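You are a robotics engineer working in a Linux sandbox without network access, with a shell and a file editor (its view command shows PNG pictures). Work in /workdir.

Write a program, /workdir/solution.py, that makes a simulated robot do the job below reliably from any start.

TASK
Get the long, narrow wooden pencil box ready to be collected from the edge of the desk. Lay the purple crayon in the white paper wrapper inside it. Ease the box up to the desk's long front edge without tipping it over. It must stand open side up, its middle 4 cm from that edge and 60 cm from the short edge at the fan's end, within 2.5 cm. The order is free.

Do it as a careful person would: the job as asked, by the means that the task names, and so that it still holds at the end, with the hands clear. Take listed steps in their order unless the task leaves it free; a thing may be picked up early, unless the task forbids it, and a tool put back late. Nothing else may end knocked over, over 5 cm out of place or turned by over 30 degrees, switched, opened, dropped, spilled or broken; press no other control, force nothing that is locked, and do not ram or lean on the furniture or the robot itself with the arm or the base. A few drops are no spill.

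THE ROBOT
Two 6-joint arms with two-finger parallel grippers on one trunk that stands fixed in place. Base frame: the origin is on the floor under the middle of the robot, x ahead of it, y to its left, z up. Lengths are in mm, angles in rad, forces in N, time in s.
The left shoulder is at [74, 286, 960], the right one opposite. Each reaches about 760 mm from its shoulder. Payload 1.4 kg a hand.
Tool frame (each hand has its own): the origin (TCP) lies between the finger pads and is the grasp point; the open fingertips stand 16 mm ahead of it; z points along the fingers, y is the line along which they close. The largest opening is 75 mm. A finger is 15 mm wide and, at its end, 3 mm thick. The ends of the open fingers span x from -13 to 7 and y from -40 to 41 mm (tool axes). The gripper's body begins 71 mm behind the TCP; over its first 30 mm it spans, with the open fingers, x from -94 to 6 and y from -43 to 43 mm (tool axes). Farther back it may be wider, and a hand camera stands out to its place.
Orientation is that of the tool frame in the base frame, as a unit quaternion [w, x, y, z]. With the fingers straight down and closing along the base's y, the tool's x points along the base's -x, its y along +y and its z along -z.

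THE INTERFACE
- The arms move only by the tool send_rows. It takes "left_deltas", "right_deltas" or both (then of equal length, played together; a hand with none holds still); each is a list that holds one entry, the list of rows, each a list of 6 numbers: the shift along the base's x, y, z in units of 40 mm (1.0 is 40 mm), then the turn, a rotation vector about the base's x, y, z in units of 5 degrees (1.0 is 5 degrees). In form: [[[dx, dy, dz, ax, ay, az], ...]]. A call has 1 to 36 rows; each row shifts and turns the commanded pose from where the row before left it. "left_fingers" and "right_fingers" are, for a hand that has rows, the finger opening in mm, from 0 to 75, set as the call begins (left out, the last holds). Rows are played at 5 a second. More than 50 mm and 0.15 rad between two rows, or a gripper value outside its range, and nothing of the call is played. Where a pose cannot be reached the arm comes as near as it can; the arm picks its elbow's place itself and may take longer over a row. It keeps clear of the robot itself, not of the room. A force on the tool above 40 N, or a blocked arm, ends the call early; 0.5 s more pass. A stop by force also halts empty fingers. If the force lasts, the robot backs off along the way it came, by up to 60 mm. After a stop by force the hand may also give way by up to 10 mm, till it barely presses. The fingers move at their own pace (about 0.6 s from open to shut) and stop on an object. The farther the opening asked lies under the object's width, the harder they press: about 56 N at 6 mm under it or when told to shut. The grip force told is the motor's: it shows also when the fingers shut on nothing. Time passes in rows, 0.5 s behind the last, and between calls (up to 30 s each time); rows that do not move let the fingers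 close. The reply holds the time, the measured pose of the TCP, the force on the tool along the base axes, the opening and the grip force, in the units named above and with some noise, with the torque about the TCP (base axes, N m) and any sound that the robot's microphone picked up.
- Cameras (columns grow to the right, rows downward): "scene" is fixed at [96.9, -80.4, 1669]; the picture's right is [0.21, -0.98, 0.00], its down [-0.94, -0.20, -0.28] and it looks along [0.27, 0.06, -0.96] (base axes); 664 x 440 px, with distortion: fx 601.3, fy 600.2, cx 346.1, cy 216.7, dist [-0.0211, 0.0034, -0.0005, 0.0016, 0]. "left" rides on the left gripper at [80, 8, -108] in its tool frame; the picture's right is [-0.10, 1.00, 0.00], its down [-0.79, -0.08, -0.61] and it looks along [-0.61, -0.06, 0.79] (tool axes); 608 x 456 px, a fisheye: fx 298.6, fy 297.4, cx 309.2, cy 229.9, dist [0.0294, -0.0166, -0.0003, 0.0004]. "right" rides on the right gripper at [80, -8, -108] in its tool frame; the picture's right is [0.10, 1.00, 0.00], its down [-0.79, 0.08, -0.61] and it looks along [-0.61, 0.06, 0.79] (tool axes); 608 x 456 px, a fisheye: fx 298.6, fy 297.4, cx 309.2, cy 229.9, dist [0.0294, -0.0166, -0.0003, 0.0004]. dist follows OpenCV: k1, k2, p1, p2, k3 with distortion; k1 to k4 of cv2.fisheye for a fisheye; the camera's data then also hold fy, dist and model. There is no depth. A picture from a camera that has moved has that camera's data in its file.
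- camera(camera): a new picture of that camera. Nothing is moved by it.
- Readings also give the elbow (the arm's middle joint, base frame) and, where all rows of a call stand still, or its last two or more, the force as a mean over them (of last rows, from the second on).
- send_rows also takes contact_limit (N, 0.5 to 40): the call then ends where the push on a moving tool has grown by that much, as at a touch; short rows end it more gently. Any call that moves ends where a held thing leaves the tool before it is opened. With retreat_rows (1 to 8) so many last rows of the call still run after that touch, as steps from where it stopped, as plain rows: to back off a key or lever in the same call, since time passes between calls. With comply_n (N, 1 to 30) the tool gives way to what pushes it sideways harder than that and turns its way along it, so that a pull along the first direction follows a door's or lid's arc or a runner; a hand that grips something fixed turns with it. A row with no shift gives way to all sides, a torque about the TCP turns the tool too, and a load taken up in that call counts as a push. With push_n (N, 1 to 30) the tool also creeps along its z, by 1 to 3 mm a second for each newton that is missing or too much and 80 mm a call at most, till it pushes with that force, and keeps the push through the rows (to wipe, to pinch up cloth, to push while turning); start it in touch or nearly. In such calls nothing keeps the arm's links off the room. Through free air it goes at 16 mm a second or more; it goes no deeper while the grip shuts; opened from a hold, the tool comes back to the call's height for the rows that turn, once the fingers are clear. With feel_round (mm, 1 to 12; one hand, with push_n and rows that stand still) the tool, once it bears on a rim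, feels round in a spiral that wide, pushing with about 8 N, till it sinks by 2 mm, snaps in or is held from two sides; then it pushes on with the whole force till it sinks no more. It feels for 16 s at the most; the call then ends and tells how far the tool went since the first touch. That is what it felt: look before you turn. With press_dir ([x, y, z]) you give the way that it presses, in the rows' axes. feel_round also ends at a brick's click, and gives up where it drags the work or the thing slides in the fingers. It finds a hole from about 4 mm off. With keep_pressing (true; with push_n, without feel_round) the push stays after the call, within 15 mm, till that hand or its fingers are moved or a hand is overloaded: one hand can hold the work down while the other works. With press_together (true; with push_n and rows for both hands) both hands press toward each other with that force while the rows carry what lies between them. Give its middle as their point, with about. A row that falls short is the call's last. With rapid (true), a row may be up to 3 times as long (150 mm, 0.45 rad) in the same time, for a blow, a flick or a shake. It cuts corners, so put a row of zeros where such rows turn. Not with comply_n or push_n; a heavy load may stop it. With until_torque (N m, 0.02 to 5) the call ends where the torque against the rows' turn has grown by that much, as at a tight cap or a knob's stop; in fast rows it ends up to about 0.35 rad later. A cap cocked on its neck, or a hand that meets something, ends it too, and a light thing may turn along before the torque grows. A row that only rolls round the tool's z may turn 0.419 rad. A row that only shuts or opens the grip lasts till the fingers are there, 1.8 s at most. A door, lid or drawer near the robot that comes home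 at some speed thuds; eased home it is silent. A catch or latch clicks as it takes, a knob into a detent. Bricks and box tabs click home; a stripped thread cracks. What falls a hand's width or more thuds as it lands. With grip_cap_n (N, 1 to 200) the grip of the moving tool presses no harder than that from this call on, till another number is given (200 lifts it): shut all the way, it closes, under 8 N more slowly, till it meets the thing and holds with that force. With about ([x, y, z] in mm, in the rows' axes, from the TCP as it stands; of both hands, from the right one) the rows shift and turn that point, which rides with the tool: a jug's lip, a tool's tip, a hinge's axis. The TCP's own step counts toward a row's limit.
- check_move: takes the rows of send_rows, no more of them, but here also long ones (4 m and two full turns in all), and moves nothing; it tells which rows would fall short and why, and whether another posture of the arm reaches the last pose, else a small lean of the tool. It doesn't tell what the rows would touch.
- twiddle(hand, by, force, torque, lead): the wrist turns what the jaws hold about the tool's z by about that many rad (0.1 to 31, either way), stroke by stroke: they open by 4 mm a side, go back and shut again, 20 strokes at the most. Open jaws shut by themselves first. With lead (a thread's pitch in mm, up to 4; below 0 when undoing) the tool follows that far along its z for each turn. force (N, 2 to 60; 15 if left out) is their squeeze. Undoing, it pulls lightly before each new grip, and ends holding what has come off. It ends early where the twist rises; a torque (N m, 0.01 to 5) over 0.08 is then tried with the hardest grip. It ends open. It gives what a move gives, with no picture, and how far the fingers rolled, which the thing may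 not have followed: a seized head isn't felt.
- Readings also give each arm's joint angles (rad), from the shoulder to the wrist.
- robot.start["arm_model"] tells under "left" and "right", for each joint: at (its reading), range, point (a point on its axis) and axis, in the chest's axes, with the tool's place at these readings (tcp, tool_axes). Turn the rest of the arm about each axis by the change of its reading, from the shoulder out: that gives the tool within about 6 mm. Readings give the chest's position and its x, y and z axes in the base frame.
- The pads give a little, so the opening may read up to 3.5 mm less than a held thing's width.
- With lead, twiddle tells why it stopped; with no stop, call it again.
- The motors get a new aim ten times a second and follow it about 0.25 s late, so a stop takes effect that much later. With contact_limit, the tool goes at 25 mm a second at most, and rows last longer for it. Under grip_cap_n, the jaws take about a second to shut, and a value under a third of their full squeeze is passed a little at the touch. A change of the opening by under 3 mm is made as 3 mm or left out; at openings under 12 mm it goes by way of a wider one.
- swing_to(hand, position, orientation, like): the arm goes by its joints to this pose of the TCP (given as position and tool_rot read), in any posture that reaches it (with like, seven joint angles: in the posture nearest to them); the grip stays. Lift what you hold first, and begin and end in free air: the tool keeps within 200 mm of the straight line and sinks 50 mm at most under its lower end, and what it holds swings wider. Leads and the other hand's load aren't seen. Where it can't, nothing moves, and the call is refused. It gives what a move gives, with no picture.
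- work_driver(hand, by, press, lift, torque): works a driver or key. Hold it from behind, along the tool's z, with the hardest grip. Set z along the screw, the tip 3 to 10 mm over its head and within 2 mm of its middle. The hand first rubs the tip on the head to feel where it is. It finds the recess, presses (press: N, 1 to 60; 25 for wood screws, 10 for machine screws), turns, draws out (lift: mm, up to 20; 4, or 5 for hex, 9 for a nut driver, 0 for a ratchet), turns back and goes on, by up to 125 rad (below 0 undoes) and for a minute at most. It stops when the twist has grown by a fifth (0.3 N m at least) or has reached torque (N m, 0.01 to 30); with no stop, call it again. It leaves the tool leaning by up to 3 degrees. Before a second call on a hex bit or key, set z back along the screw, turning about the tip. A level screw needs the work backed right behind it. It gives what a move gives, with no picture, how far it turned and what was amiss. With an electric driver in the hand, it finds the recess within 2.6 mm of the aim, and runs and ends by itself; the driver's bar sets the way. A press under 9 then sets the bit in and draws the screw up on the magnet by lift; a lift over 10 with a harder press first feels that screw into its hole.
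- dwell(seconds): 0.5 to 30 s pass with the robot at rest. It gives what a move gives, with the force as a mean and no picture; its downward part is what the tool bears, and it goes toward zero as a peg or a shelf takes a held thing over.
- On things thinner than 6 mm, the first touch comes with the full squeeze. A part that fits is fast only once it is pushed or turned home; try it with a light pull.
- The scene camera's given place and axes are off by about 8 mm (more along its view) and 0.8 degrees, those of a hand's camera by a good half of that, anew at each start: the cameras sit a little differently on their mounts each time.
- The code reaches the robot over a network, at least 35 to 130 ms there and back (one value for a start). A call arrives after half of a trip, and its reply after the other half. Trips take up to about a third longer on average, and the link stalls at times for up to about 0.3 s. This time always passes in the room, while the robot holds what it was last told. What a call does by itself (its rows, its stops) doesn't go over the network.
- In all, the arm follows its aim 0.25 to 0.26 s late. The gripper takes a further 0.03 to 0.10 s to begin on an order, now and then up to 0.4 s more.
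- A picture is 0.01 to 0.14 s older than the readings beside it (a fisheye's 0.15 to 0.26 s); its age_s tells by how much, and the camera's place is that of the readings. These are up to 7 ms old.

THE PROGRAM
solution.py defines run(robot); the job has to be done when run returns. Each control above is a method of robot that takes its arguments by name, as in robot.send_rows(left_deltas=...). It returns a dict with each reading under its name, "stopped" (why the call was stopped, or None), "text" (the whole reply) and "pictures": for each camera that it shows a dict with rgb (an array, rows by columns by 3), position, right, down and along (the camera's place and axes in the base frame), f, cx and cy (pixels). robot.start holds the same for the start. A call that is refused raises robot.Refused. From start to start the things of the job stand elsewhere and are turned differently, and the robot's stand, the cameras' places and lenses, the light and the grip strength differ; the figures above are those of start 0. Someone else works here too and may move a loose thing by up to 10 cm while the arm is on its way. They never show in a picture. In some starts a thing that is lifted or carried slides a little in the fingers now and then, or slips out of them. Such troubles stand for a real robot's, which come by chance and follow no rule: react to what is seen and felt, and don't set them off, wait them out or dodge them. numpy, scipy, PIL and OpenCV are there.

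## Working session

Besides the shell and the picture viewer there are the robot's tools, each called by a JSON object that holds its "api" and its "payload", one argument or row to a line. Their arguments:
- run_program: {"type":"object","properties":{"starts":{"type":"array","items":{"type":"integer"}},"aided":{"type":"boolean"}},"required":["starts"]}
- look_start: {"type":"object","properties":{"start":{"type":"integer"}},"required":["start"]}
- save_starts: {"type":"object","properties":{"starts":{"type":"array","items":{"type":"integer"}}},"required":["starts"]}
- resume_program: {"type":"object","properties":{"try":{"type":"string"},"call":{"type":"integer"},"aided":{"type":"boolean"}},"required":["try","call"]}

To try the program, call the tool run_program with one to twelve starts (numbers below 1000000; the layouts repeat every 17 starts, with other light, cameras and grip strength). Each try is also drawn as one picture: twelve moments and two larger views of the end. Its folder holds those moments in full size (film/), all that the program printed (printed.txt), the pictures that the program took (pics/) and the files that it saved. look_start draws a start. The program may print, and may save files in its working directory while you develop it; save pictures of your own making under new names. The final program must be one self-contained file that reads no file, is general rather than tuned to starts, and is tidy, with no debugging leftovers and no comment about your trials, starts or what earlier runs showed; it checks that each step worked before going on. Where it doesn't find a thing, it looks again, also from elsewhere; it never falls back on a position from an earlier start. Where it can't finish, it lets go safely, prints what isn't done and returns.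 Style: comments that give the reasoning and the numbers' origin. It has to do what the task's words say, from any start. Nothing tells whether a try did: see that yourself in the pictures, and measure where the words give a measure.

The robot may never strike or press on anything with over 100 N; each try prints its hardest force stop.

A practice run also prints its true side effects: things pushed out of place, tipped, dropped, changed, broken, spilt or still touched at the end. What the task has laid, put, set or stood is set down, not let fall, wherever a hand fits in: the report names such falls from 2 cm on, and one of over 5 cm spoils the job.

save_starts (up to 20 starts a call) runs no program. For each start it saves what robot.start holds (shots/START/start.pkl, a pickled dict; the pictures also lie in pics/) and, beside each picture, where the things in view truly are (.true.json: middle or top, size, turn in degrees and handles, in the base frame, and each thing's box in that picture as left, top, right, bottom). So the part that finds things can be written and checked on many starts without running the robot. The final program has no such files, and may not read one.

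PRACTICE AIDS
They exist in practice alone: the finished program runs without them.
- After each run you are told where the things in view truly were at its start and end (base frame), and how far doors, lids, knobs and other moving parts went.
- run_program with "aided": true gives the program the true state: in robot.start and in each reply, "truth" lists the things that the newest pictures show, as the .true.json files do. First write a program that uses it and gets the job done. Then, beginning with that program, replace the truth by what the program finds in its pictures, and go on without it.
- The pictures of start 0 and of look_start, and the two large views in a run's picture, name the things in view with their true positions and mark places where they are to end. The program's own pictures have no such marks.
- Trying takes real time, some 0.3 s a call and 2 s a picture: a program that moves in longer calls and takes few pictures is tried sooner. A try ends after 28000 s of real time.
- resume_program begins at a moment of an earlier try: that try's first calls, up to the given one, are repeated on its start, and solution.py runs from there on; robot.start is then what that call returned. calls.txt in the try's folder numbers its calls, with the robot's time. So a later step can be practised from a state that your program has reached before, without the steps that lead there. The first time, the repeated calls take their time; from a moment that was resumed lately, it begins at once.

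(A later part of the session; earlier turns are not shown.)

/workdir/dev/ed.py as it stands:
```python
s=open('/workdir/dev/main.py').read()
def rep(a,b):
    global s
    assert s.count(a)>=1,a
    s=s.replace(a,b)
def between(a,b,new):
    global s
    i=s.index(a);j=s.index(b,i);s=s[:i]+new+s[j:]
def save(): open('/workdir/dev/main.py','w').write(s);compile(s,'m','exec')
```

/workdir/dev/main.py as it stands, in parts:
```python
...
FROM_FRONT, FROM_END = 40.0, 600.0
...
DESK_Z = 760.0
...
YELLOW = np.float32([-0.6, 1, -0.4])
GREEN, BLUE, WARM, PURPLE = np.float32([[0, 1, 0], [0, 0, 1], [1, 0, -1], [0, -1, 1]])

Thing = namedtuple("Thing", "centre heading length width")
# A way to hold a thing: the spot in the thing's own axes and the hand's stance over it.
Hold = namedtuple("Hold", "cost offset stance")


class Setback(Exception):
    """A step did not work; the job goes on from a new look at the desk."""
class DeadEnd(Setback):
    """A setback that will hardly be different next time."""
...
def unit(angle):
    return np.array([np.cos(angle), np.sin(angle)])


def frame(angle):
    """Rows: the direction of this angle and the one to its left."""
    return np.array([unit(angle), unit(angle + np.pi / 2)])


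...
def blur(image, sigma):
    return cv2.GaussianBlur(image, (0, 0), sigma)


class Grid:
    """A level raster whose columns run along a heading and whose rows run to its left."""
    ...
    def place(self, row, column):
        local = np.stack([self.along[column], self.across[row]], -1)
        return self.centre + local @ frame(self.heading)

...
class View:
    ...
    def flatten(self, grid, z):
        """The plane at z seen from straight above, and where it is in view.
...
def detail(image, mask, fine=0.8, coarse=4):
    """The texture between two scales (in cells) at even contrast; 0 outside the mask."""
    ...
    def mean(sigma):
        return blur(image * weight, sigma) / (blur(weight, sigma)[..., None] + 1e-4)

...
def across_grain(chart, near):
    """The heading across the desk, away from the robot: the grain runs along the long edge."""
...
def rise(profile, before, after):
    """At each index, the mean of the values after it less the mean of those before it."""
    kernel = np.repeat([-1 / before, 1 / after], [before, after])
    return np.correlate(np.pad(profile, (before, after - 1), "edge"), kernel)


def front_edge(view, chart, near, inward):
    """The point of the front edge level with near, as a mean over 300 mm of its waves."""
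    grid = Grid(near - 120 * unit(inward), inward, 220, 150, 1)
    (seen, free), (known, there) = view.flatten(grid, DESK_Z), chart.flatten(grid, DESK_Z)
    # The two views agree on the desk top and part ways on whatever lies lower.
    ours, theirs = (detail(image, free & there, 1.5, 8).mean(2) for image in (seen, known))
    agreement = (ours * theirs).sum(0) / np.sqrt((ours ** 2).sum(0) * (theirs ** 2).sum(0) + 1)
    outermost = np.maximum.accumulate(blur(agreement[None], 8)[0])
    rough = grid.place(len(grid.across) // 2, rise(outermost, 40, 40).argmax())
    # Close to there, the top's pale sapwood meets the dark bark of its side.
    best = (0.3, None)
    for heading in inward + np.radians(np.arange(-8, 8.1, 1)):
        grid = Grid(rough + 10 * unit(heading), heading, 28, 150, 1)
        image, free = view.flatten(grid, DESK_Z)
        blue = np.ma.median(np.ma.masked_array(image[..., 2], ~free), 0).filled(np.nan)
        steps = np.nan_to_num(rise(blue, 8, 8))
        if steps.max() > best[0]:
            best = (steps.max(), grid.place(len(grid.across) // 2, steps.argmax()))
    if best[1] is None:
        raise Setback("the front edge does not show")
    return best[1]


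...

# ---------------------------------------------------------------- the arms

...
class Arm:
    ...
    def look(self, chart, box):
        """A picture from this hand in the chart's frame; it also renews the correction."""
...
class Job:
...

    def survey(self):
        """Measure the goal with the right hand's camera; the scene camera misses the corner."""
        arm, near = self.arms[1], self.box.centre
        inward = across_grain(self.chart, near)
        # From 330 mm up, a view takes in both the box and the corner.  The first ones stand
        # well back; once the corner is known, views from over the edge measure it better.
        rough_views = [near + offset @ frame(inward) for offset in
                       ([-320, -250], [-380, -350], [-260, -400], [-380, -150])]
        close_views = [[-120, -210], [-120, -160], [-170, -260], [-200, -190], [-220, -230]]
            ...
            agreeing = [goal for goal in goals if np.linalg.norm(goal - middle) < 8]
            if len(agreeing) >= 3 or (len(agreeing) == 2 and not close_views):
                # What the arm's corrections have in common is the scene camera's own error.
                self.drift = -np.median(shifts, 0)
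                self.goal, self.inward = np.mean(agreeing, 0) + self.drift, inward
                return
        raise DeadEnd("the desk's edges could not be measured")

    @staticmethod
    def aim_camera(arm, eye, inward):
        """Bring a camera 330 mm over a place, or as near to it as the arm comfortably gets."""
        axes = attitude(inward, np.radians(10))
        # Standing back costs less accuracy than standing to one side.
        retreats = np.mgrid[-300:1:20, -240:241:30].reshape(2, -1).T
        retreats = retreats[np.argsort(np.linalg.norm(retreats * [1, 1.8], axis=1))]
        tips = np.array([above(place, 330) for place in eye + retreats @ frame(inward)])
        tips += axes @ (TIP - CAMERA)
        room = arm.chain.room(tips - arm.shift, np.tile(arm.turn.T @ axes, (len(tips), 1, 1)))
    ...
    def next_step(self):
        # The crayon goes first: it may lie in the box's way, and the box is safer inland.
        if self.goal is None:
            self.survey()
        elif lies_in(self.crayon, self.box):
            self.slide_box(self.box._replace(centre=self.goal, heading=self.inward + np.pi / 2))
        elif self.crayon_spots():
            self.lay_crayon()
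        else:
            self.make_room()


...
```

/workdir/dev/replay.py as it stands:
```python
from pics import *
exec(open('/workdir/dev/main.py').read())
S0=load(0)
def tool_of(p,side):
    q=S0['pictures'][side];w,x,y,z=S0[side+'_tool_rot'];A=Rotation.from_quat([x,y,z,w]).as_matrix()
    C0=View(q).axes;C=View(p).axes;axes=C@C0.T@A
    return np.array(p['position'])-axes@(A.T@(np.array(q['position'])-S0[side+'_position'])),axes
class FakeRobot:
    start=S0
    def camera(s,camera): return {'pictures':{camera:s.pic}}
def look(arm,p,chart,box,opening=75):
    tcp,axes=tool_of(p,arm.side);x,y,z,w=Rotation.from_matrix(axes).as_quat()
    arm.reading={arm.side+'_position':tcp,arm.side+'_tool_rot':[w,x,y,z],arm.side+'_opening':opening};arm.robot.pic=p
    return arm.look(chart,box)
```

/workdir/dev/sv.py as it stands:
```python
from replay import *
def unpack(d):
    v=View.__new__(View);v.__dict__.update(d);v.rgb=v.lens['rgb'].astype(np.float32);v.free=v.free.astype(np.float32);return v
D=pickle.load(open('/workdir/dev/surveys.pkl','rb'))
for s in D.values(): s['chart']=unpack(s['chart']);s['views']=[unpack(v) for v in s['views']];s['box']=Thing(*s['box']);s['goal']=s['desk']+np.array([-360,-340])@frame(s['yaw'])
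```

View /workdir/dev/m1.png

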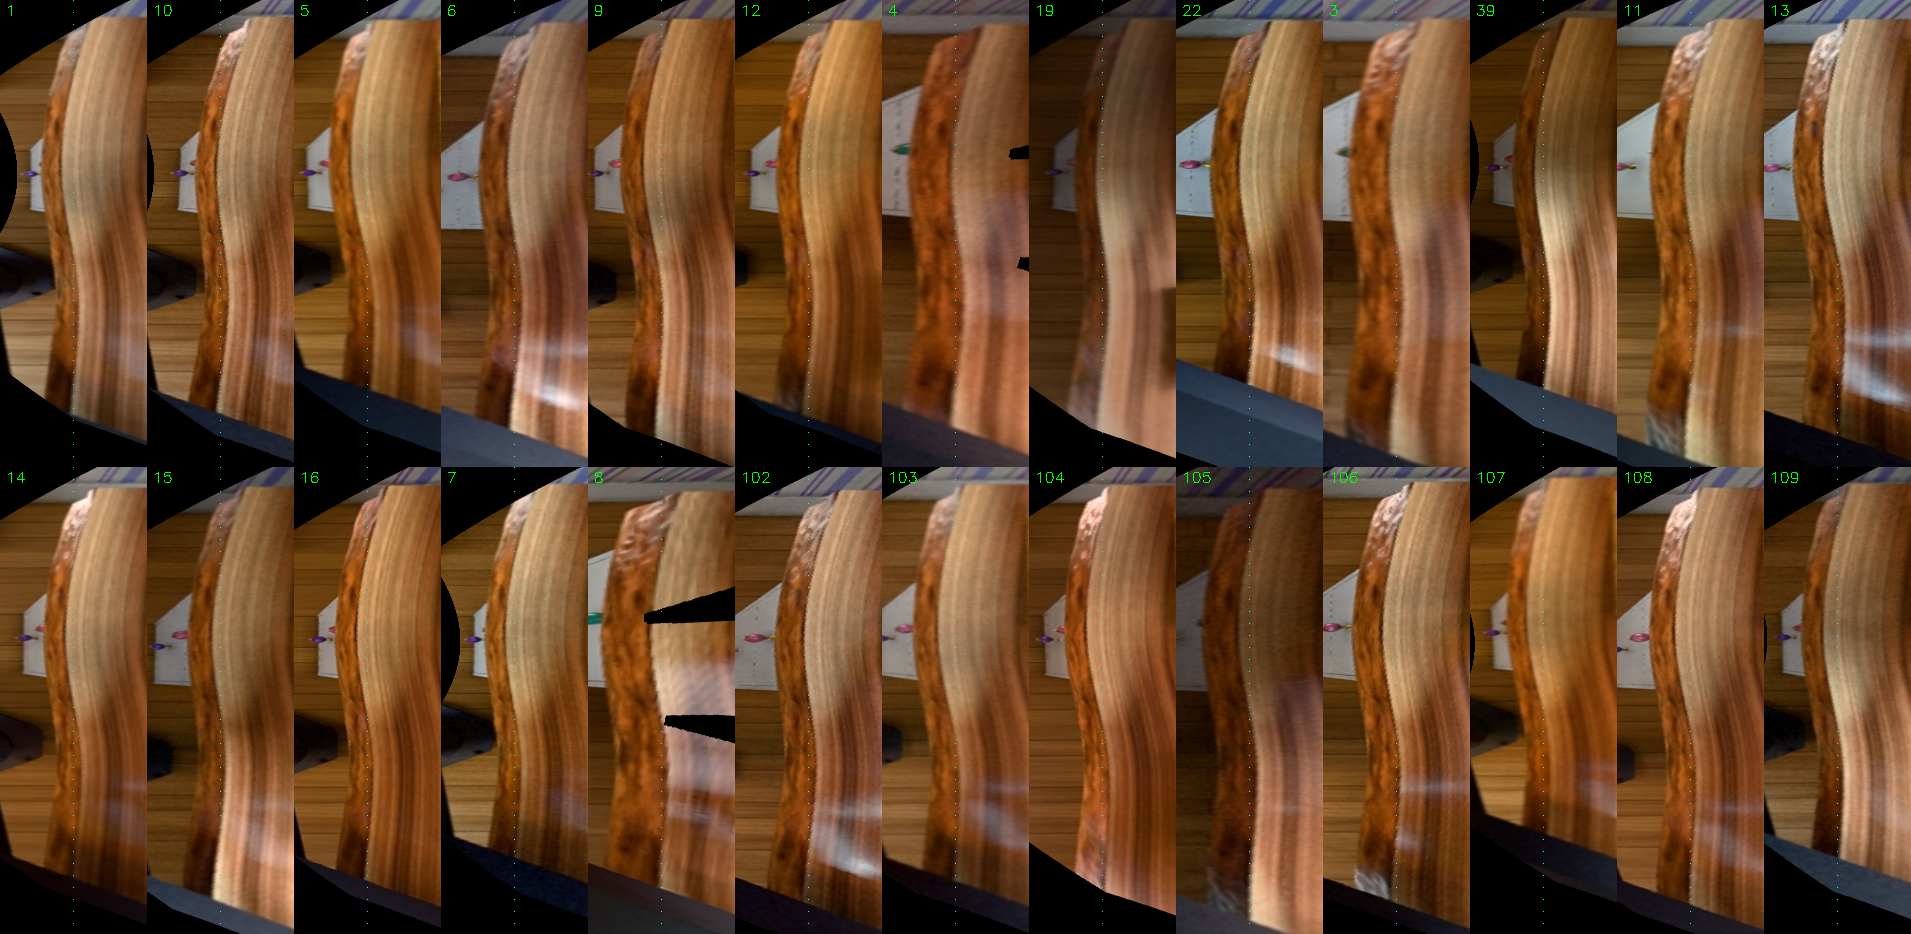

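```bash
ls -la /workdir/dev/m1.png /workdir/dev/surveys.pkl
```

```text
-rw-r--r-- 1 agent agent   2530865 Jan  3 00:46 /workdir/dev/m1.png
-rw-r--r-- 1 agent agent 151352458 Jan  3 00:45 /workdir/dev/surveys.pkl
```

```bash
cd /workdir/dev; cat > edge2.py <<'E'
def desk_rim(view, chart, near, inward):
    """Roughly, the point of the front edge level with near."""
    grid = Grid(near - 120 * unit(inward), inward, 220, 150, 1)
    (seen, free), (known, there) = view.flatten(grid, DESK_Z), chart.flatten(grid, DESK_Z)
    # The two views agree on the desk top and part ways on whatever lies lower.
    ours, theirs = (detail(image, free & there, 1.5, 8).mean(2) for image in (seen, known))
    agreement = (ours * theirs).sum(0) / np.sqrt((ours ** 2).sum(0) * (theirs ** 2).sum(0) + 1)
    outermost = np.maximum.accumulate(blur(agreement[None], 8)[0])
    return grid.place(len(grid.across) // 2, rise(outermost, 40, 40).argmax())


def short_edge(view, front, inward):
    best = (0.0, None, None)
    for heading in inward - np.pi / 2 + np.radians(np.arange(-9, 9.1, 1)):
        grid = Grid(front + [130, -650] @ frame(inward), heading, 400, 110, 2)
        image, free = view.flatten(grid, DESK_Z)
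        red = np.where(free, blur(image[..., 0] - image[..., 2], 1), -1)
        beyond = np.maximum.accumulate(red[:, ::-1], 1)[:, ::-1]
        step = np.tanh((red[:, :-4] - beyond[:, 4:]) / 0.5) * free[:, 4:]
        scores = np.maximum(step, 0).mean(0)
        if scores.max() > best[0]:
            best = (scores.max(), grid.place(len(grid.across) // 2, scores.argmax() + 2), heading)
    score, point, heading = best
    if score < 0.45:
        raise Setback("the short edge does not show")
    return point - (130 - FROM_FRONT) * unit(heading + np.pi / 2), heading + np.pi / 2
E
cat > t16.py <<'E'
from sv import *
exec(open('edge2.py').read())
def job(st):
    s=D[st];F=frame(s['yaw']);i0=across_grain(s['chart'],s['box'].centre);o=[]
    for v in s['views']:
        r=desk_rim(v,s['chart'],s['box'].centre,i0)
        try: e,h=short_edge(v,r,i0);o.append('%4.0f %4.0f %3.0f'%((F@(r-s['desk']))[0]+400,(F@(e-s['desk']))[1]+940,np.degrees(h-s['yaw'])))
        except Setback: o.append('%4.0f  none   '%((F@(r-s['desk']))[0]+400))
    return '%3d %4.1f |'%(st,np.degrees(i0-s['yaw']))+' |'.join(o)
from multiprocessing import Pool
print('\n'.join(Pool(2).map(job,list(D))))
E
python3 t16.py
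```

```text
  1 -2.3 |  -3    0   1 |  -2   -4   1 |  -1   -2   1 |  -6    3  -1
 10 -4.9 |  -4   10   0 |  -0   -8   2 |  -1   -6   2 |  -4    8  -4
  5 -4.0 |  -0    2   0 |   1    3  -1 |  -0    8  -3 |   2    5  -1
  6 -2.8 |  -5   21  -3 | -11   10  -1 | -15    4  -1 |  -7    2   0
  9 -3.7 |  -7    1   0 | -10    1   0 |  -7    2  -1 |  -7    6  -2
 12 -2.5 |  -9    5   1 | -11    3   1 |  -5    8  -0 |  -8    8  -1
  4 -1.8 |   4   12   0 |   1   12   0 |  -2    6   1 |  -0    8   0 |  -7    6   1 |  -6    4   1
 19 -2.3 |  -8    3   1 |  -9    2  -0 | -11    4  -0 | -10    2  -0
 22 -2.8 | -11   17  -2 |  -9    6  -1 |  -8    4  -1 |  -7    2   0
  3 -2.5 |  -7   -1   0 |  -8   -0   0 |  -3    1   0 |  -7   -1   0
 39 -2.9 |  -7   -3   1 |  -7   -2   0 |  -6    0   0 |  -6  -12   3
 11 -3.8 |  -1    0   0 |   2    0   0 |  -1    4   0 |  -6   -1   0
 13 -3.5 |  -2   -1  -0 |  -2    1  -0 |   2    2  -1 |  -3    1  -0
 14 -2.3 |  -1    5  -1 |  -4    4  -0 |  -2    5  -1 |  -4    4  -0
 15 -2.7 | -13    3  -1 | -12    3  -1 | -14    7  -2 | -13    1  -1
 16 -3.6 |  -1    1  -1 |   6    1  -1 |   5    4  -2 |  -5    1  -1
  7 -3.5 |   0   -0  -1 |   3   -4   0 |  -1   -0  -1 |   0   -0  -1
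  8 -3.0 |   7   15  -3 |   1   14  -2 |   7   -3  -2 |   7    1  -3 |  13    1  -3
102 -2.0 |   1    8   1 |   2   11   0 |   1    6   1 |  -0   10   0
103 -2.6 |   1   -2  -1 |   2   -2  -1 |  -0   -2  -1 |   1   -5   0
104 -4.9 |   7   -5   0 |   5   -1  -1 |   3  none    |  10   -2  -1 |  10    0  -1 |   5    1  -1
105 -3.3 | -13    8  -1 | -13   10  -2 | -12    8  -1 | -13    6  -1
106 -1.2 |   1   -4  -1 |   1   -8  -0 |   1   -8  -1 |   4  -10  -1
107 -3.8 |   3   -1  -3 |  -0  -16  -3 |-113  none    |   1    2  -6
108 -3.3 |   1    8  -1 |   0    5  -0 |   1    3  -0 |  -2    3  -0
109 -4.1 |  -8   -1  -1 | -11   -3  -0 | -10    1  -1 |  -7   -9   1
```

```bash
cd /workdir/dev; cat >> edge2.py <<'E'


def ridge_path(scores, stiffness):
    """For each row the column of the smooth path that gathers the highest score."""
    columns = np.arange(scores.shape[1])
    bend = stiffness * (columns - columns[:, None]) ** 2
    total, origins = scores[0], []
    for row in scores[1:]:
        origins.append((total - bend).argmax(1))
        total = row + (total - bend).max(1)
    path = [total.argmax()]
    for origin in origins[::-1]:
        path.append(origin[path[-1]])
    return np.array(path[::-1])


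def front_edge(view, middle, inward):
    grid = Grid(middle, inward, 60, 420, 1)
    image, free = view.flatten(grid, DESK_Z)
    blue = np.where(free, image[..., 2], np.nan)[:-1].reshape(42, 20, -1).mean(1)
    steps = np.tanh(np.nan_to_num([rise(piece, 6, 6) for piece in blue]) / 0.5)
    path = ridge_path(steps, 0.01)
    shown = steps[np.arange(len(path)), path] > 0.15
    if shown.mean() < 0.6:
        raise Setback("the front edge does not show")
    slope, offset = np.polyfit(grid.across[10::20][shown], grid.along[path][shown], 1)
    DBG.append((grid,path,shown))
    return middle + offset * unit(inward), inward - np.arctan(slope)
DBG=[]

def measure_goal(view, chart, near, inward):
    front = desk_rim(view, chart, near, inward)
    for _ in range(2):
        end, inward = short_edge(view, front, inward)
        left = frame(inward)[1]
        front, inward = front_edge(view, front + (440 - (front - end) @ left) * left, inward)
    ahead, left = frame(inward)
    return front + FROM_FRONT * ahead + (FROM_END - (front - end) @ left) * left, inward
E
cat > t17.py <<'E'
from sv import *
if len(sys.argv)>1: exec(open(sys.argv[1]).read())
def job(st):
    s=D[st];F=frame(s['yaw']);i0=across_grain(s['chart'],s['box'].centre);o=[]
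    for v in s['views']:
        try: g,h=measure_goal(v,s['chart'],s['box'].centre,i0);o.append('%3.0f %3.0f %4.1f'%(*(F@(g-s['goal'])),np.degrees(h-s['yaw'])))
        except Setback as e: o.append(str(e)[4:16])
    return '%3d |'%st+' |'.join(o)
from multiprocessing import Pool
print('\n'.join(Pool(2).map(job,list(D))))
E
python3 t17.py edge2.py
```

```text
  1 | -1   1 -1.7 | -0  -1 -1.0 |  0   3 -1.2 | -1  -0 -0.0
 10 |  3  12 -1.9 |  2  -3 -0.2 |  2   2 -0.3 |  2  -1  0.2
  5 | -0   1 -0.9 |  1   4 -1.7 |  2   9 -2.8 | -0   4 -1.0
  6 |  1  16  0.2 |  1  11 -1.2 |  1   3 -1.1 |  1   2  0.2
  9 | -3   3 -0.4 | -3   1 -0.4 | -3   2 -0.6 | -3   4 -0.4
 12 | -1   3  0.6 | -1   4 -0.5 | -1   7 -1.1 | -1   2  0.4
  4 |  2  14  0.5 |  1  12  0.6 |  1   8  0.5 |  1  11 -0.4 |  1   7  0.5 |  1   7  0.6
 19 | -0   3  0.4 |  0   4 -0.4 | -0   7 -0.5 |  0   2  0.4
 22 |  1  16  0.1 | -0   4  0.1 |  1   4 -1.3 | -1   2  0.1
  3 | -0   3 -1.1 |  0  -0  0.4 | -0   4 -1.1 | -0  -0  0.4
 39 |  0  -1  0.2 |  1  -2  0.1 |  1   2  0.1 |  0 -11  0.2
 11 |  2   3 -1.0 |  1   3 -1.0 |  1   4 -0.6 |  1   0 -0.3
 13 |  0   1 -0.8 |  1   4 -2.0 |  1   3 -1.9 |  1   2 -2.2
 14 |  1   5 -1.5 |  2   5 -0.9 |  2   7 -0.8 |  1   3 -1.2
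 15 | -1  -1  0.4 | -1   2 -0.7 | -1   7 -0.7 | -1   1  0.4
 16 |  0   4 -1.5 |  0   0 -0.7 |  0   6 -1.4 | -1  -1  0.2
  7 |  2  -1 -1.2 |  1  -1 -1.0 |  2   1 -1.0 |  1  -2  0.1
  8 |  1  16 -1.7 |  0  15 -0.1 |  0  -1 -1.4 |  1   2 -1.4 |  0  -1 -1.5
102 |  1   7  0.6 |  1   9 -0.6 |  1   8 -0.4 |  2  10  0.6
103 | -2  -1 -2.4 | -2  -1 -1.8 | -1   1 -1.7 | -2  -5 -0.7
104 |-25  -5  0.5 | -7  -0 -0.6 |short edge d |-15  -2  0.4 |-18   0  0.2 |-19   0  0.6
105 |  1   6 -0.3 |  1   7 -0.4 |  1   7 -0.4 |  1   5 -0.3
106 | -3  -3 -2.1 | -2  -7 -1.3 | -2  -7 -1.1 | -1  -9 -1.7
107 |  2  -0 -2.6 |  2 -16 -2.3 |short edge d |  2  -4 -1.8
108 | -1   9 -2.7 | -1   6 -1.6 | -1   4 -2.0 | -1   4 -2.0
109 | -0  -2 -0.5 |  0  -2 -1.3 |  1   1 -1.8 | -1 -10 -0.5
```

```bash
cd /workdir/dev; cat > t18.py <<'E'
from sv import *
exec(open('edge2.py').read())
ims=[]
for st,k in ((104,0),(104,1),(104,3),(104,5),(107,1),(107,2),(108,0)):
    s=D[st];v=s['views'][k]
    try: measure_goal(v,s['chart'],s['box'].centre,across_grain(s['chart'],s['box'].centre))
    except Setback: pass
    g,path,shown=DBG[-1];im,fr=v.flatten(g,760);rgb=(np.exp(im)-10)*fr[...,None]
    for r,(c,sh) in enumerate(zip(path,shown)): cv2.circle(rgb,(int(c),r*20+10),1,(0,255,0) if sh else (0,0,255),-1)
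    ims+=[rgb,np.clip((im[...,2]-2.3)*90,0,255)]
grid(ims,14,'m1.png')
E
python3 t18.py
```

```text
(no output)
```

View /workdir/dev/m1.png

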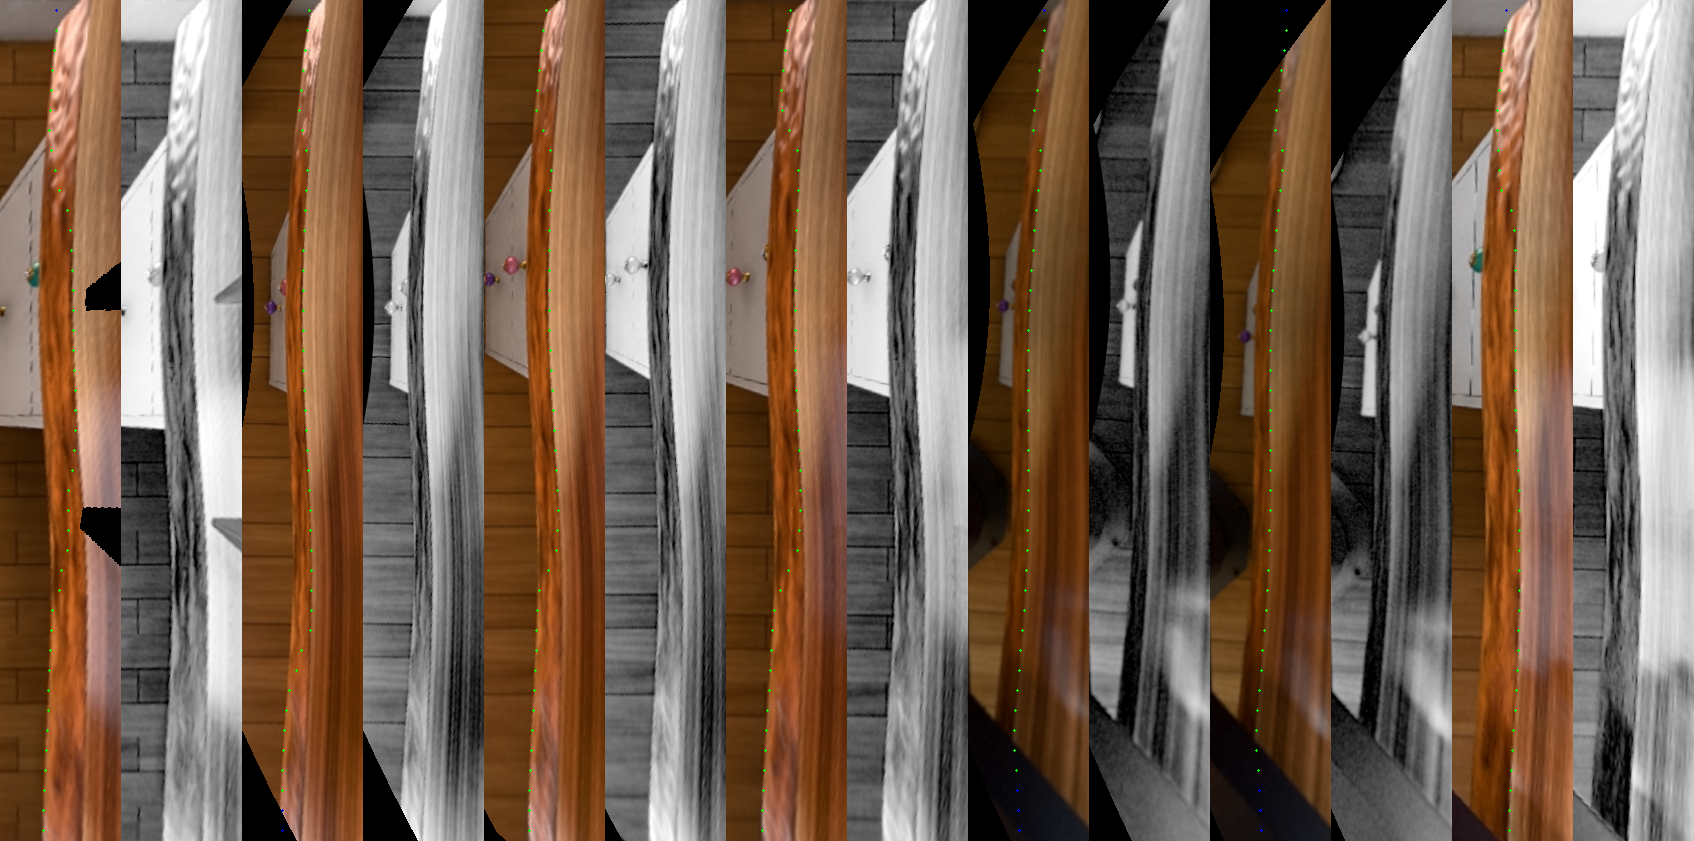

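```bash
cd /workdir/dev; python3 - <<'E'
s=open('edge2.py').read()
a=s.index("    grid = Grid(middle, inward, 60, 420, 1)");b=s.index("    path = ridge_path")
s=s[:a]+'''    grid = Grid(middle, inward, 60, 320, 1)
    image, free = view.flatten(grid, DESK_Z)
    pieces = np.where(free[..., None], image, np.nan)[:-1].reshape(32, 20, -1, 3).mean(1)
    bluer, less_red = (np.nan_to_num([rise(piece @ colour, 6, 6) for piece in pieces])
                       for colour in (BLUE, [-1, 1, 0]))
    steps = np.tanh(np.clip(np.minimum(bluer / 0.5, less_red / 0.2), 0, None))
'''+s[b:]
s=s.replace("shown.mean() < 0.6","shown.mean() < 0.5")
open('edge2.py','w').write(s)
E
python3 t17.py edge2.py
```

```text
  1 |  0  -0 -1.0 |  1  -1 -1.1 |  1   3 -1.1 |  0  -1 -0.9
 10 |  4  11 -0.2 |  3  -3 -0.2 |  3   3 -0.1 |  3  -1 -0.2
  5 |  1   3 -1.8 |  1   4 -1.8 |  1   7 -1.9 |  1   4 -1.9
  6 |  2  18 -0.7 |  2   9 -0.6 |  2   5 -0.7 |  2   4 -0.7
  9 | -2   2 -1.2 | -2   1 -1.3 | -2   3 -1.4 | -2   4 -1.2
 12 |  0   5 -0.4 |  0   4 -0.5 |  0   9 -0.6 |  0   2 -0.5
  4 |  3  13 -0.5 |  3  11 -0.4 |  2  10 -0.4 |  3   9 -0.4 |  2   8 -0.4 |  2   6 -0.4
 19 |  0   4 -0.4 |  1   2 -0.4 |  1   7 -0.4 |  1   2 -0.5
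 22 |  2  16 -0.7 |  0   5 -0.7 |  0   5 -0.9 |  0   3 -0.7
  3 |  1   1 -0.5 |  1   1 -0.6 |  2   3 -0.6 |  1   1 -0.5
 39 |  1   0 -0.6 |  2  -0 -0.8 |  2   3 -0.7 |  1 -11 -0.7
 11 |  3   2 -0.6 |  3   2 -0.7 |  3   4 -0.5 |  3   0 -0.5
 13 |  2   0 -1.7 |  2   2 -1.7 |  3   1 -2.2 |  2   2 -1.6
 14 |  3   5 -0.9 |  3   5 -0.9 |  3   8 -1.3 |  3   5 -0.9
 15 | -0   1 -0.5 |  1   2 -0.5 |  1   6 -0.6 |  0   1 -0.4
 16 |  1   3 -0.8 |  1   0 -0.9 |  2   6 -1.0 |  1  -1 -0.7
  7 |  2  -2 -0.8 |  2  -1 -0.9 |  2   3 -0.9 |  2  -2 -0.8
  8 |  3  15 -1.1 |  1  12 -0.9 |  2  -3 -1.3 |  3   2 -1.7 |  2   0 -1.3
102 |  2   8 -0.3 |  3  11 -0.4 |  3   8 -0.3 |  3  10 -0.4
103 | -1  -1 -1.7 | -1  -1 -1.7 | -0   1 -1.6 | -1  -6 -1.7
104 |  1  -4 -1.7 |  3   1 -2.0 |short edge d |  2  -2 -1.9 |  2   3 -1.8 |  2   1 -1.9
105 |  2   7 -1.2 |  2   7 -1.3 |  2   7 -1.3 |  2   5 -1.3
106 |  0  -3 -1.0 | -0  -9 -1.1 | -0  -9 -1.6 | -0  -9 -1.1
107 |  1  -2 -1.7 |  1 -16 -1.9 |short edge d |  1  -6 -1.6
108 |  1  10 -1.4 |  1   6 -1.5 |  1   4 -2.0 |  0   2 -1.4
109 |  0  -2 -1.4 |  1  -2 -1.4 |  1   3 -1.5 |  0  -9 -1.3
```

```bash
cd /workdir/dev; python3 - <<'E'
from ed import *
between("def front_edge(view, chart, near, inward):","# ---------------------------------------------------------------- the arms",'''def smooth_path(scores, stiffness):
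    """For each row the column of the path that gathers the highest score with the least bends."""
    columns = np.arange(scores.shape[1])
    bend = stiffness * (columns - columns[:, None]) ** 2
    total, origins = scores[0], []
    for row in scores[1:]:
        origins.append((total - bend).argmax(1))
        total = row + (total - bend).max(1)
    path = [total.argmax()]
    for origin in origins[::-1]:
        path.append(origin[path[-1]])
    return np.array(path[::-1])


def rough_front(view, chart, near, inward):
    """The point of the front edge level with near, to about 15 mm."""
    grid = Grid(near - 120 * unit(inward), inward, 220, 150, 1)
    (seen, free), (known, there) = view.flatten(grid, DESK_Z), chart.flatten(grid, DESK_Z)
    # The two views agree on the desk top and part ways on whatever lies lower.
    ours, theirs = (detail(image, free & there, 1.5, 8).mean(2) for image in (seen, known))
    agreement = (ours * theirs).sum(0) / np.sqrt((ours ** 2).sum(0) * (theirs ** 2).sum(0) + 1)
    outermost = np.maximum.accumulate(blur(agreement[None], 8)[0])
    return grid.place(len(grid.across) // 2, rise(outermost, 40, 40).argmax())


def front_edge(view, middle, inward):
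    """A point and the normal of the straight line through 640 mm of the front edge's waves."""
    grid = Grid(middle, inward, 60, 320, 1)
    image, free = view.flatten(grid, DESK_Z)
    pieces = np.where(free[..., None], image, np.nan)[:-1].reshape(32, 20, -1, 3).mean(1)
    # The top is paler than the bark of its side and, unlike a glare on that bark, less red.
    paler, less_red = (np.nan_to_num([rise(piece @ colour, 6, 6) for piece in pieces])
                       for colour in (BLUE, -RED))
    steps = np.tanh(np.minimum(paler / 0.5, less_red / 0.2).clip(0))
    path = smooth_path(steps, 0.01)
    shown = steps[np.arange(len(path)), path] > 0.15
    if shown.mean() < 0.5:
        raise Setback("the front edge does not show")
    slope, offset = np.polyfit(grid.across[10::20][shown], grid.along[path][shown], 1)
    return middle + offset * unit(inward), inward - np.arctan(slope)


def short_edge(view, front, inward):
    """The goal's foot on the fan's short edge, and that edge's heading.

    The fan stands at the right-hand end for one who faces the desk; there the wood ends for good.
    """
    best = (0.0, None, None)
    for heading in inward - np.pi / 2 + np.radians(np.arange(-9, 9.1, 1)):
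        grid = Grid(front + [130, -650] @ frame(inward), heading, 400, 110, 2)
        image, free = view.flatten(grid, DESK_Z)
        warm = np.where(free, blur(image @ WARM, 1), -1)
        beyond = np.maximum.accumulate(warm[:, ::-1], 1)[:, ::-1]
        step = np.tanh((warm[:, :-4] - beyond[:, 4:]) / 0.5) * free[:, 4:]
        scores = np.maximum(step, 0).mean(0)
        if scores.max() > best[0]:
            point = grid.place(len(grid.across) // 2, scores.argmax() + 2)
            best = (scores.max(), point, heading + np.pi / 2)
    score, point, inward = best
    if score < 0.45:
        raise Setback("the short edge does not show")
    return point - (130 - FROM_FRONT) * unit(inward), inward


def measure_goal(view, chart, near, inward):
    """The box's goal and the heading across the desk, from a view of the corner."""
    front = rough_front(view, chart, near, inward)
    # Each edge tells where to look for the other, so the pair is measured twice.
    for _ in range(2):
        end, inward = short_edge(view, front, inward)
        left = frame(inward)[1]
        # The stretch that is traced begins clear of the corner and ends past the goal.
        front, inward = front_edge(view, front + (440 - (front - end) @ left) * left, inward)
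    ahead, left = frame(inward)
    return front + FROM_FRONT * ahead + (FROM_END - (front - end) @ left) * left, inward


''')
rep('''GREEN, BLUE, WARM, PURPLE = np.float32([[0, 1, 0], [0, 0, 1], [1, 0, -1], [0, -1, 1]])
''','''GREEN, BLUE = np.float32([[0, 1, 0], [0, 0, 1]])
RED, WARM, PURPLE = np.float32([[1, -1, 0], [1, 0, -1], [0, -1, 1]])
''')
between("    def survey(self):","    @staticmethod\n    def aim_camera",'''    def surveys(self, origin, offsets, inward):
        """Measure the goal with the right hand's camera; the scene camera misses the corner."""
        arm = self.arms[1]
        for offset in offsets:
            try:
                self.aim_camera(arm, origin + offset @ frame(inward), inward)
                view = arm.look(self.chart, self.box)
                yield Survey(*measure_goal(view, self.chart, self.box.centre, inward), arm.shift)
            except Setback as setback:
                print("While measuring:", setback)

    def find_goal(self):
        # From 330 mm up, a view takes in both the box and the corner.  The first ones stand
        # well back; once the corner is known, views from over the edge measure it better.
        far = ([-320, -250], [-380, -350], [-260, -400], [-380, -150])
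        close = ([-120, -210], [-120, -160], [-170, -260], [-200, -190], [-220, -230])
        near = self.box.centre
        rough = next(self.surveys(near, far, across_grain(self.chart, near)), None)
        surveys, agreeing = [], []
        for survey in self.surveys(rough.goal, close, rough.inward) if rough else ():
            surveys.append(survey)
            middle = np.median([survey.goal for survey in surveys], 0)
            agreeing = [survey for survey in surveys if np.linalg.norm(survey.goal - middle) < 8]
            if len(agreeing) >= 3:
                break
        if len(agreeing) < 2:
            raise DeadEnd("the desk's edges could not be measured")
        goal, self.inward, shift = (np.mean(values, 0) for values in zip(*agreeing))
        # What the arm's corrections have in common is the scene camera's own error.
        self.drift = -shift[:2]
        self.goal = goal + self.drift

''')
rep("            self.survey()\n","            self.find_goal()\n")
rep('''Hold = namedtuple("Hold", "cost offset stance")
''','''Hold = namedtuple("Hold", "cost offset stance")
# What one view of the desk's corner tells, and the arm's correction as it was taken.
Survey = namedtuple("Survey", "goal inward shift")
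''')
save()
E
awk 'length>100{print FILENAME": "FNR": "length}' main.py; python3 t17.py | head -30 | awk '{print}' | cut -c1-60 | sed -n '1p;21p;24p'; echo "exec(open('/workdir/dev/wrap.py').read())" > ../solution.py
```

```text
  1 |  0  -0 -1.0 |  1  -1 -1.1 |  1   3 -1.1 |  0  -1 -0.9
104 |  1  -4 -1.7 |  3   1 -2.0 |short edge d |  2  -2 -1.9 
107 |  1  -2 -1.7 |  1 -16 -1.9 |short edge d |  1  -6 -1.6
```

{"api": "run_program", "payload": {
  "starts": [104,121,138,124,141,14],
  "aided": true
}}

```text
start 104: the program ran to its end; ended at 192 s after 110 calls; force stops 0; side effects: none; picture: runs/018_start104/film.png
truly, at the start (base frame, mm): crayon middle [551.0, 123.0, 764.0], turned 116.0 degrees; pencil box top [519.0, -52.0, 764.0], turned 90.0 degrees; pencil box middle [519.0, -52.0, 775.0], turned 90.0 degrees; walnut desk top [820.0, 220.0, 760.0], turned 0.0 degrees
truly, at the end (base frame, mm): crayon middle [453.0, -78.0, 768.0], turned 87.0 degrees; pencil box top [463.0, -120.0, 764.0], turned 88.0 degrees; pencil box middle [463.0, -120.0, 775.0], turned 88.0 degrees; walnut desk top [820.0, 220.0, 760.0], turned 0.0 degrees; chalk slate middle [580.0, -550.0, 765.0], turned 0.0 degrees
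truly, parts that move: winding key turns from 0 (shut) to 1440 (open) degrees: -0 at the start, -0 to -0 on the way, -0 at the end; music box lid turns from 0 (shut) to 100 (open) degrees: -0 at the start, -0 to -0 on the way, -0 at the end
Setback: a thing is no longer where it was
Done: the crayon lies in the box, and the box stands at its place by the edge.

start 121: the program ran to its end; ended at 168 s after 96 calls; force stops 0; side effects: none; picture: runs/018_start121/film.png
truly, at the start (base frame, mm): crayon middle [551.0, 123.0, 764.0], turned 116.0 degrees; pencil box top [519.0, -52.0, 764.0], turned 90.0 degrees; pencil box middle [519.0, -52.0, 775.0], turned 90.0 degrees; walnut desk top [820.0, 220.0, 760.0], turned 0.0 degrees
truly, at the end (base frame, mm): crayon middle [473.0, -83.0, 768.0], turned 91.0 degrees; pencil box top [463.0, -116.0, 764.0], turned 89.0 degrees; pencil box middle [463.0, -116.0, 775.0], turned 89.0 degrees; walnut desk top [820.0, 220.0, 760.0], turned 0.0 degrees; chalk slate middle [580.0, -550.0, 765.0], turned 0.0 degrees
truly, parts that move: winding key turns from 0 (shut) to 1440 (open) degrees: -0 at the start, -0 to -0 on the way, -0 at the end; music box lid turns from 0 (shut) to 100 (open) degrees: -0 at the start, -0 to -0 on the way, -0 at the end
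Done: the crayon lies in the box, and the box stands at its place by the edge.

start 138: the program ran to its end; ended at 178 s after 95 calls; force stops 0; side effects: none; picture: runs/018_start138/film.png
truly, at the start (base frame, mm): crayon middle [551.0, 123.0, 764.0], turned 116.0 degrees; pencil box top [519.0, -52.0, 764.0], turned 90.0 degrees; pencil box middle [519.0, -52.0, 775.0], turned 90.0 degrees; walnut desk top [820.0, 220.0, 760.0], turned 0.0 degrees
truly, at the end (base frame, mm): crayon middle [444.0, -83.0, 768.0], turned 88.0 degrees; pencil box top [463.0, -115.0, 764.0], turned 88.0 degrees; pencil box middle [463.0, -115.0, 775.0], turned 88.0 degrees; walnut desk top [820.0, 220.0, 760.0], turned 0.0 degrees; chalk slate middle [580.0, -550.0, 765.0], turned 0.0 degrees
truly, parts that move: winding key turns from 0 (shut) to 1440 (open) degrees: -0 at the start, -0 to -0 on the way, -0 at the end; music box lid turns from 0 (shut) to 100 (open) degrees: -0 at the start, -0 to -0 on the way, -0 at the end
Done: the crayon lies in the box, and the box stands at its place by the edge.

start 124: the program ran to its end; ended at 222 s after 66 calls; force stops 0; side effects: none; picture: runs/018_start124/film.png
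truly, at the start (base frame, mm): crayon middle [192.0, 182.0, 764.0], turned 125.0 degrees; pencil box top [356.0, 47.0, 764.0], turned 135.0 degrees; pencil box middle [356.0, 47.0, 775.0], turned 135.0 degrees; walnut desk top [318.0, 417.0, 760.0], turned 45.0 degrees; felt board eraser middle [364.0, 279.0, 776.0], turned 53.0 degrees; winding key middle [409.0, 338.0, 796.0], turned to -0.0 degrees (shut 0.0, open 1440.0); notepad middle [283.0, 368.0, 764.0], turned -43.0 degrees; music box lid middle [459.0, 388.0, 850.0], turned to -0.0 degrees (shut 0.0, open 100.0); music box middle [460.0, 389.0, 797.0], turned 45.0 degrees; coin middle [346.0, 474.0, 761.0], turned 45.0 degrees; reading record card middle [180.0, 470.0, 760.0], turned -45.0 degrees; tumbler middle [622.0, 311.0, 806.0], turned -45.0 degrees; coin middle [392.0, 484.0, 761.0], turned 75.0 degrees; checked duster middle [686.0, 108.0, 763.0], its own corners [[680.0, -139.0, 763.0], [914.0, 90.0, 764.0], [696.0, 331.0, 765.0], [463.0, 104.0, 764.0]], 100% lying open; coin middle [424.0, 523.0, 761.0], turned 105.0 degrees
truly, at the end (base frame, mm): crayon middle [178.0, 263.0, 764.0], turned 126.0 degrees; pencil box top [356.0, 47.0, 764.0], turned 135.0 degrees; pencil box middle [356.0, 47.0, 775.0], turned 135.0 degrees; walnut desk top [318.0, 417.0, 760.0], turned 45.0 degrees; reading record card middle [180.0, 470.0, 760.0], turned -45.0 degrees; coin middle [346.0, 474.0, 761.0], turned 45.0 degrees; notepad middle [283.0, 368.0, 764.0], turned -43.0 degrees; ink pad middle [321.0, 576.0, 767.0], turned 45.0 degrees; music box lid middle [459.0, 388.0, 850.0], turned to -0.0 degrees (shut 0.0, open 100.0); coin middle [392.0, 484.0, 761.0], turned 75.0 degrees; winding key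 middle [409.0, 338.0, 796.0], turned to -0.0 degrees (shut 0.0, open 1440.0); music box middle [460.0, 389.0, 797.0], turned 45.0 degrees; felt board eraser middle [364.0, 279.0, 776.0], turned 53.0 degrees; money box middle [502.0, 629.0, 800.0], turned 45.0 degrees; water jug middle [658.0, 474.0, 865.0], turned 45.0 degrees; tumbler middle [622.0, 311.0, 806.0], turned -45.0 degrees
truly, parts that move: winding key turns from 0 (shut) to 1440 (open) degrees: -0 at the start, -0 to -0 on the way, -0 at the end; music box lid turns from 0 (shut) to 100 (open) degrees: -0 at the start, -0 to -0 on the way, -0 at the end; ink pad lid turns from 0 (shut) to 180 (open) degrees: 180 at the start, 180 to 180 on the way, 180 at the end
Setback: the grip missed
Setback: no arm reaches both the crayon and the box
Setback: no arm reaches both the crayon and the box
Setback: no arm reaches both the crayon and the box
Setback: no arm reaches both the crayon and the box
Not done: the crayon is not in the box; the box is not at its place by the edge.

start 141: the program ran to its end; ended at 241 s after 134 calls; force stops 0; side effects: none; picture: runs/018_start141/film.png
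truly, at the start (base frame, mm): crayon middle [192.0, 182.0, 764.0], turned 124.0 degrees; pencil box top [356.0, 47.0, 764.0], turned 135.0 degrees; pencil box middle [356.0, 47.0, 775.0], turned 135.0 degrees; walnut desk top [318.0, 417.0, 760.0], turned 45.0 degrees; felt board eraser middle [364.0, 279.0, 776.0], turned 53.0 degrees; winding key middle [409.0, 338.0, 796.0], turned to -0.0 degrees (shut 0.0, open 1440.0); music box lid middle [459.0, 388.0, 850.0], turned to -0.0 degrees (shut 0.0, open 100.0); notepad middle [283.0, 368.0, 764.0], turned -43.0 degrees; music box middle [460.0, 389.0, 797.0], turned 45.0 degrees; coin middle [347.0, 474.0, 761.0], turned 45.0 degrees; coin middle [393.0, 484.0, 761.0], turned 75.0 degrees; tumbler middle [622.0, 311.0, 806.0], turned -45.0 degrees; reading record card middle [180.0, 470.0, 760.0], turned -45.0 degrees; coin middle [424.0, 523.0, 761.0], turned 105.0 degrees; ink pad middle [321.0, 576.0, 767.0], turned 45.0 degrees; water jug middle [658.0, 474.0, 865.0], turned 45.0 degrees
truly, at the end (base frame, mm): crayon middle [274.0, -71.0, 768.0], turned 134.0 degrees; pencil box top [310.0, -78.0, 764.0], turned 134.0 degrees; pencil box middle [310.0, -78.0, 775.0], turned 134.0 degrees; walnut desk top [318.0, 417.0, 760.0], turned 45.0 degrees; reading record card middle [180.0, 470.0, 760.0], turned -45.0 degrees; coin middle [347.0, 474.0, 761.0], turned 45.0 degrees; notepad middle [283.0, 368.0, 764.0], turned -43.0 degrees; music box lid middle [459.0, 388.0, 850.0], turned to -0.0 degrees (shut 0.0, open 100.0); coin middle [393.0, 484.0, 761.0], turned 75.0 degrees; winding key middle [409.0, 338.0, 796.0], turned to -0.0 degrees (shut 0.0, open 1440.0); music box middle [460.0, 389.0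, 797.0], turned 45.0 degrees; felt board eraser middle [364.0, 279.0, 776.0], turned 53.0 degrees; money box middle [502.0, 629.0, 800.0], turned 45.0 degrees; water jug middle [658.0, 474.0, 865.0], turned 45.0 degrees
truly, parts that move: winding key turns from 0 (shut) to 1440 (open) degrees: -0 at the start, -0 to -0 on the way, -0 at the end; music box lid turns from 0 (shut) to 100 (open) degrees: -0 at the start, -0 to -0 on the way, -0 at the end; ink pad lid turns from 0 (shut) to 180 (open) degrees: 180 at the start, 180 to 180 on the way, 180 at the end
Done: the crayon lies in the box, and the box stands at its place by the edge.

start 14: the program ran to its end; ended at 159 s after 84 calls; force stops 0; side effects: none; picture: runs/018_start14/film.png
truly, at the start (base frame, mm): crayon middle [361.0, 136.0, 764.0], turned 137.0 degrees; pencil box top [389.0, -40.0, 764.0], turned 135.0 degrees; pencil box middle [389.0, -40.0, 775.0], turned 135.0 degrees; walnut desk top [354.0, 382.0, 760.0], turned 45.0 degrees; felt board eraser middle [400.0, 244.0, 776.0], turned 53.0 degrees; winding key middle [444.0, 303.0, 796.0], turned to -0.0 degrees (shut 0.0, open 1440.0); notepad middle [318.0, 332.0, 764.0], turned -43.0 degrees; music box lid middle [495.0, 353.0, 850.0], turned to -0.0 degrees (shut 0.0, open 100.0); music box middle [495.0, 353.0, 797.0], turned 45.0 degrees; coin middle [382.0, 438.0, 761.0], turned 45.0 degrees; reading record card middle [216.0, 435.0, 760.0], turned -45.0 degrees; coin middle [428.0, 449.0, 761.0], turned 75.0 degrees; tumbler middle [658.0, 276.0, 806.0], turned -45.0 degrees
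truly, at the end (base frame, mm): crayon middle [317.0, -88.0, 768.0], turned 134.0 degrees; pencil box top [341.0, -106.0, 764.0], turned 134.0 degrees; pencil box middle [341.0, -106.0, 775.0], turned 134.0 degrees; walnut desk top [354.0, 382.0, 760.0], turned 45.0 degrees; reading record card middle [216.0, 435.0, 760.0], turned -45.0 degrees; ink pad middle [356.0, 540.0, 767.0], turned 45.0 degrees; coin middle [382.0, 438.0, 761.0], turned 45.0 degrees; notepad middle [318.0, 332.0, 764.0], turned -43.0 degrees; coin middle [428.0, 449.0, 761.0], turned 75.0 degrees; music box lid middle [495.0, 353.0, 850.0], turned to -0.0 degrees (shut 0.0, open 100.0); ink pad lid middle [410.0, 594.0, 772.0], turned to 180.0 degrees (shut 0.0, open 180.0); coin middle [460.0, 488.0, 761.0], turned 105.0 degrees; winding key middle [444.0, 303.0, 796.0], turned to -0.0 degrees (shut 0.0, open 1440.0); music box middle [495.0, 353.0, 797.0], turned 45.0 degrees; money box lid middle [534.0, 590.0, 843.0], turned to -0.0 degrees (shut 0.0, open 110.0); felt board eraser middle [400.0, 244.0, 776.0], turned 53.0 degrees
truly, parts that move: winding key turns from 0 (shut) to 1440 (open) degrees: -0 at the start, -0 to -0 on the way, -0 at the end; music box lid turns from 0 (shut) to 100 (open) degrees: -0 at the start, -0 to -0 on the way, -0 at the end; ink pad lid turns from 0 (shut) to 180 (open) degrees: 180 at the start, 180 to 180 on the way, 180 at the end; money box lid turns from 0 (shut) to 110 (open) degrees: -0 at the start, -0 to -0 on the way, -0 at the end; dial turns from 0 (shut) to 355 (open) degrees: 0 at the start, 0 to 0 on the way, 0 at the end
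Done: the crayon lies in the box, and the box stands at its place by the edge.
```

{"api": "save_starts", "payload": {
  "starts": [200,201,202,203,204,205,206,207,208,209,210,211,212,213,214,215,216,217,218,219]
}}

```text
shots/200: start.pkl, pics/000_scene.true.json, pics/000_right.true.json, pics/000_left.true.json
shots/201: start.pkl, pics/000_scene.true.json, pics/000_right.true.json, pics/000_left.true.json
shots/202: start.pkl, pics/000_scene.true.json, pics/000_right.true.json, pics/000_left.true.json
shots/203: start.pkl, pics/000_scene.true.json, pics/000_right.true.json, pics/000_left.true.json
shots/204: start.pkl, pics/000_scene.true.json, pics/000_right.true.json, pics/000_left.true.json
shots/205: start.pkl, pics/000_scene.true.json, pics/000_right.true.json, pics/000_left.true.json
shots/206: start.pkl, pics/000_scene.true.json, pics/000_right.true.json, pics/000_left.true.json
shots/207: start.pkl, pics/000_scene.true.json, pics/000_right.true.json, pics/000_left.true.json
shots/208: start.pkl, pics/000_scene.true.json, pics/000_right.true.json, pics/000_left.true.json
shots/209: start.pkl, pics/000_scene.true.json, pics/000_right.true.json, pics/000_left.true.json
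shots/210: start.pkl, pics/000_scene.true.json, pics/000_right.true.json, pics/000_left.true.json
shots/211: start.pkl, pics/000_scene.true.json, pics/000_right.true.json, pics/000_left.true.json
shots/212: start.pkl, pics/000_scene.true.json, pics/000_right.true.json, pics/000_left.true.json
shots/213: start.pkl, pics/000_scene.true.json, pics/000_right.true.json, pics/000_left.true.json
shots/214: start.pkl, pics/000_scene.true.json, pics/000_right.true.json, pics/000_left.true.json
shots/215: start.pkl, pics/000_scene.true.json, pics/000_right.true.json, pics/000_left.true.json
shots/216: start.pkl, pics/000_scene.true.json, pics/000_right.true.json, pics/000_left.true.json
shots/217: start.pkl, pics/000_scene.true.json, pics/000_right.true.json, pics/000_left.true.json
shots/218: start.pkl, pics/000_scene.true.json, pics/000_right.true.json, pics/000_left.true.json
shots/219: start.pkl, pics/000_scene.true.json, pics/000_right.true.json, pics/000_left.true.json
```

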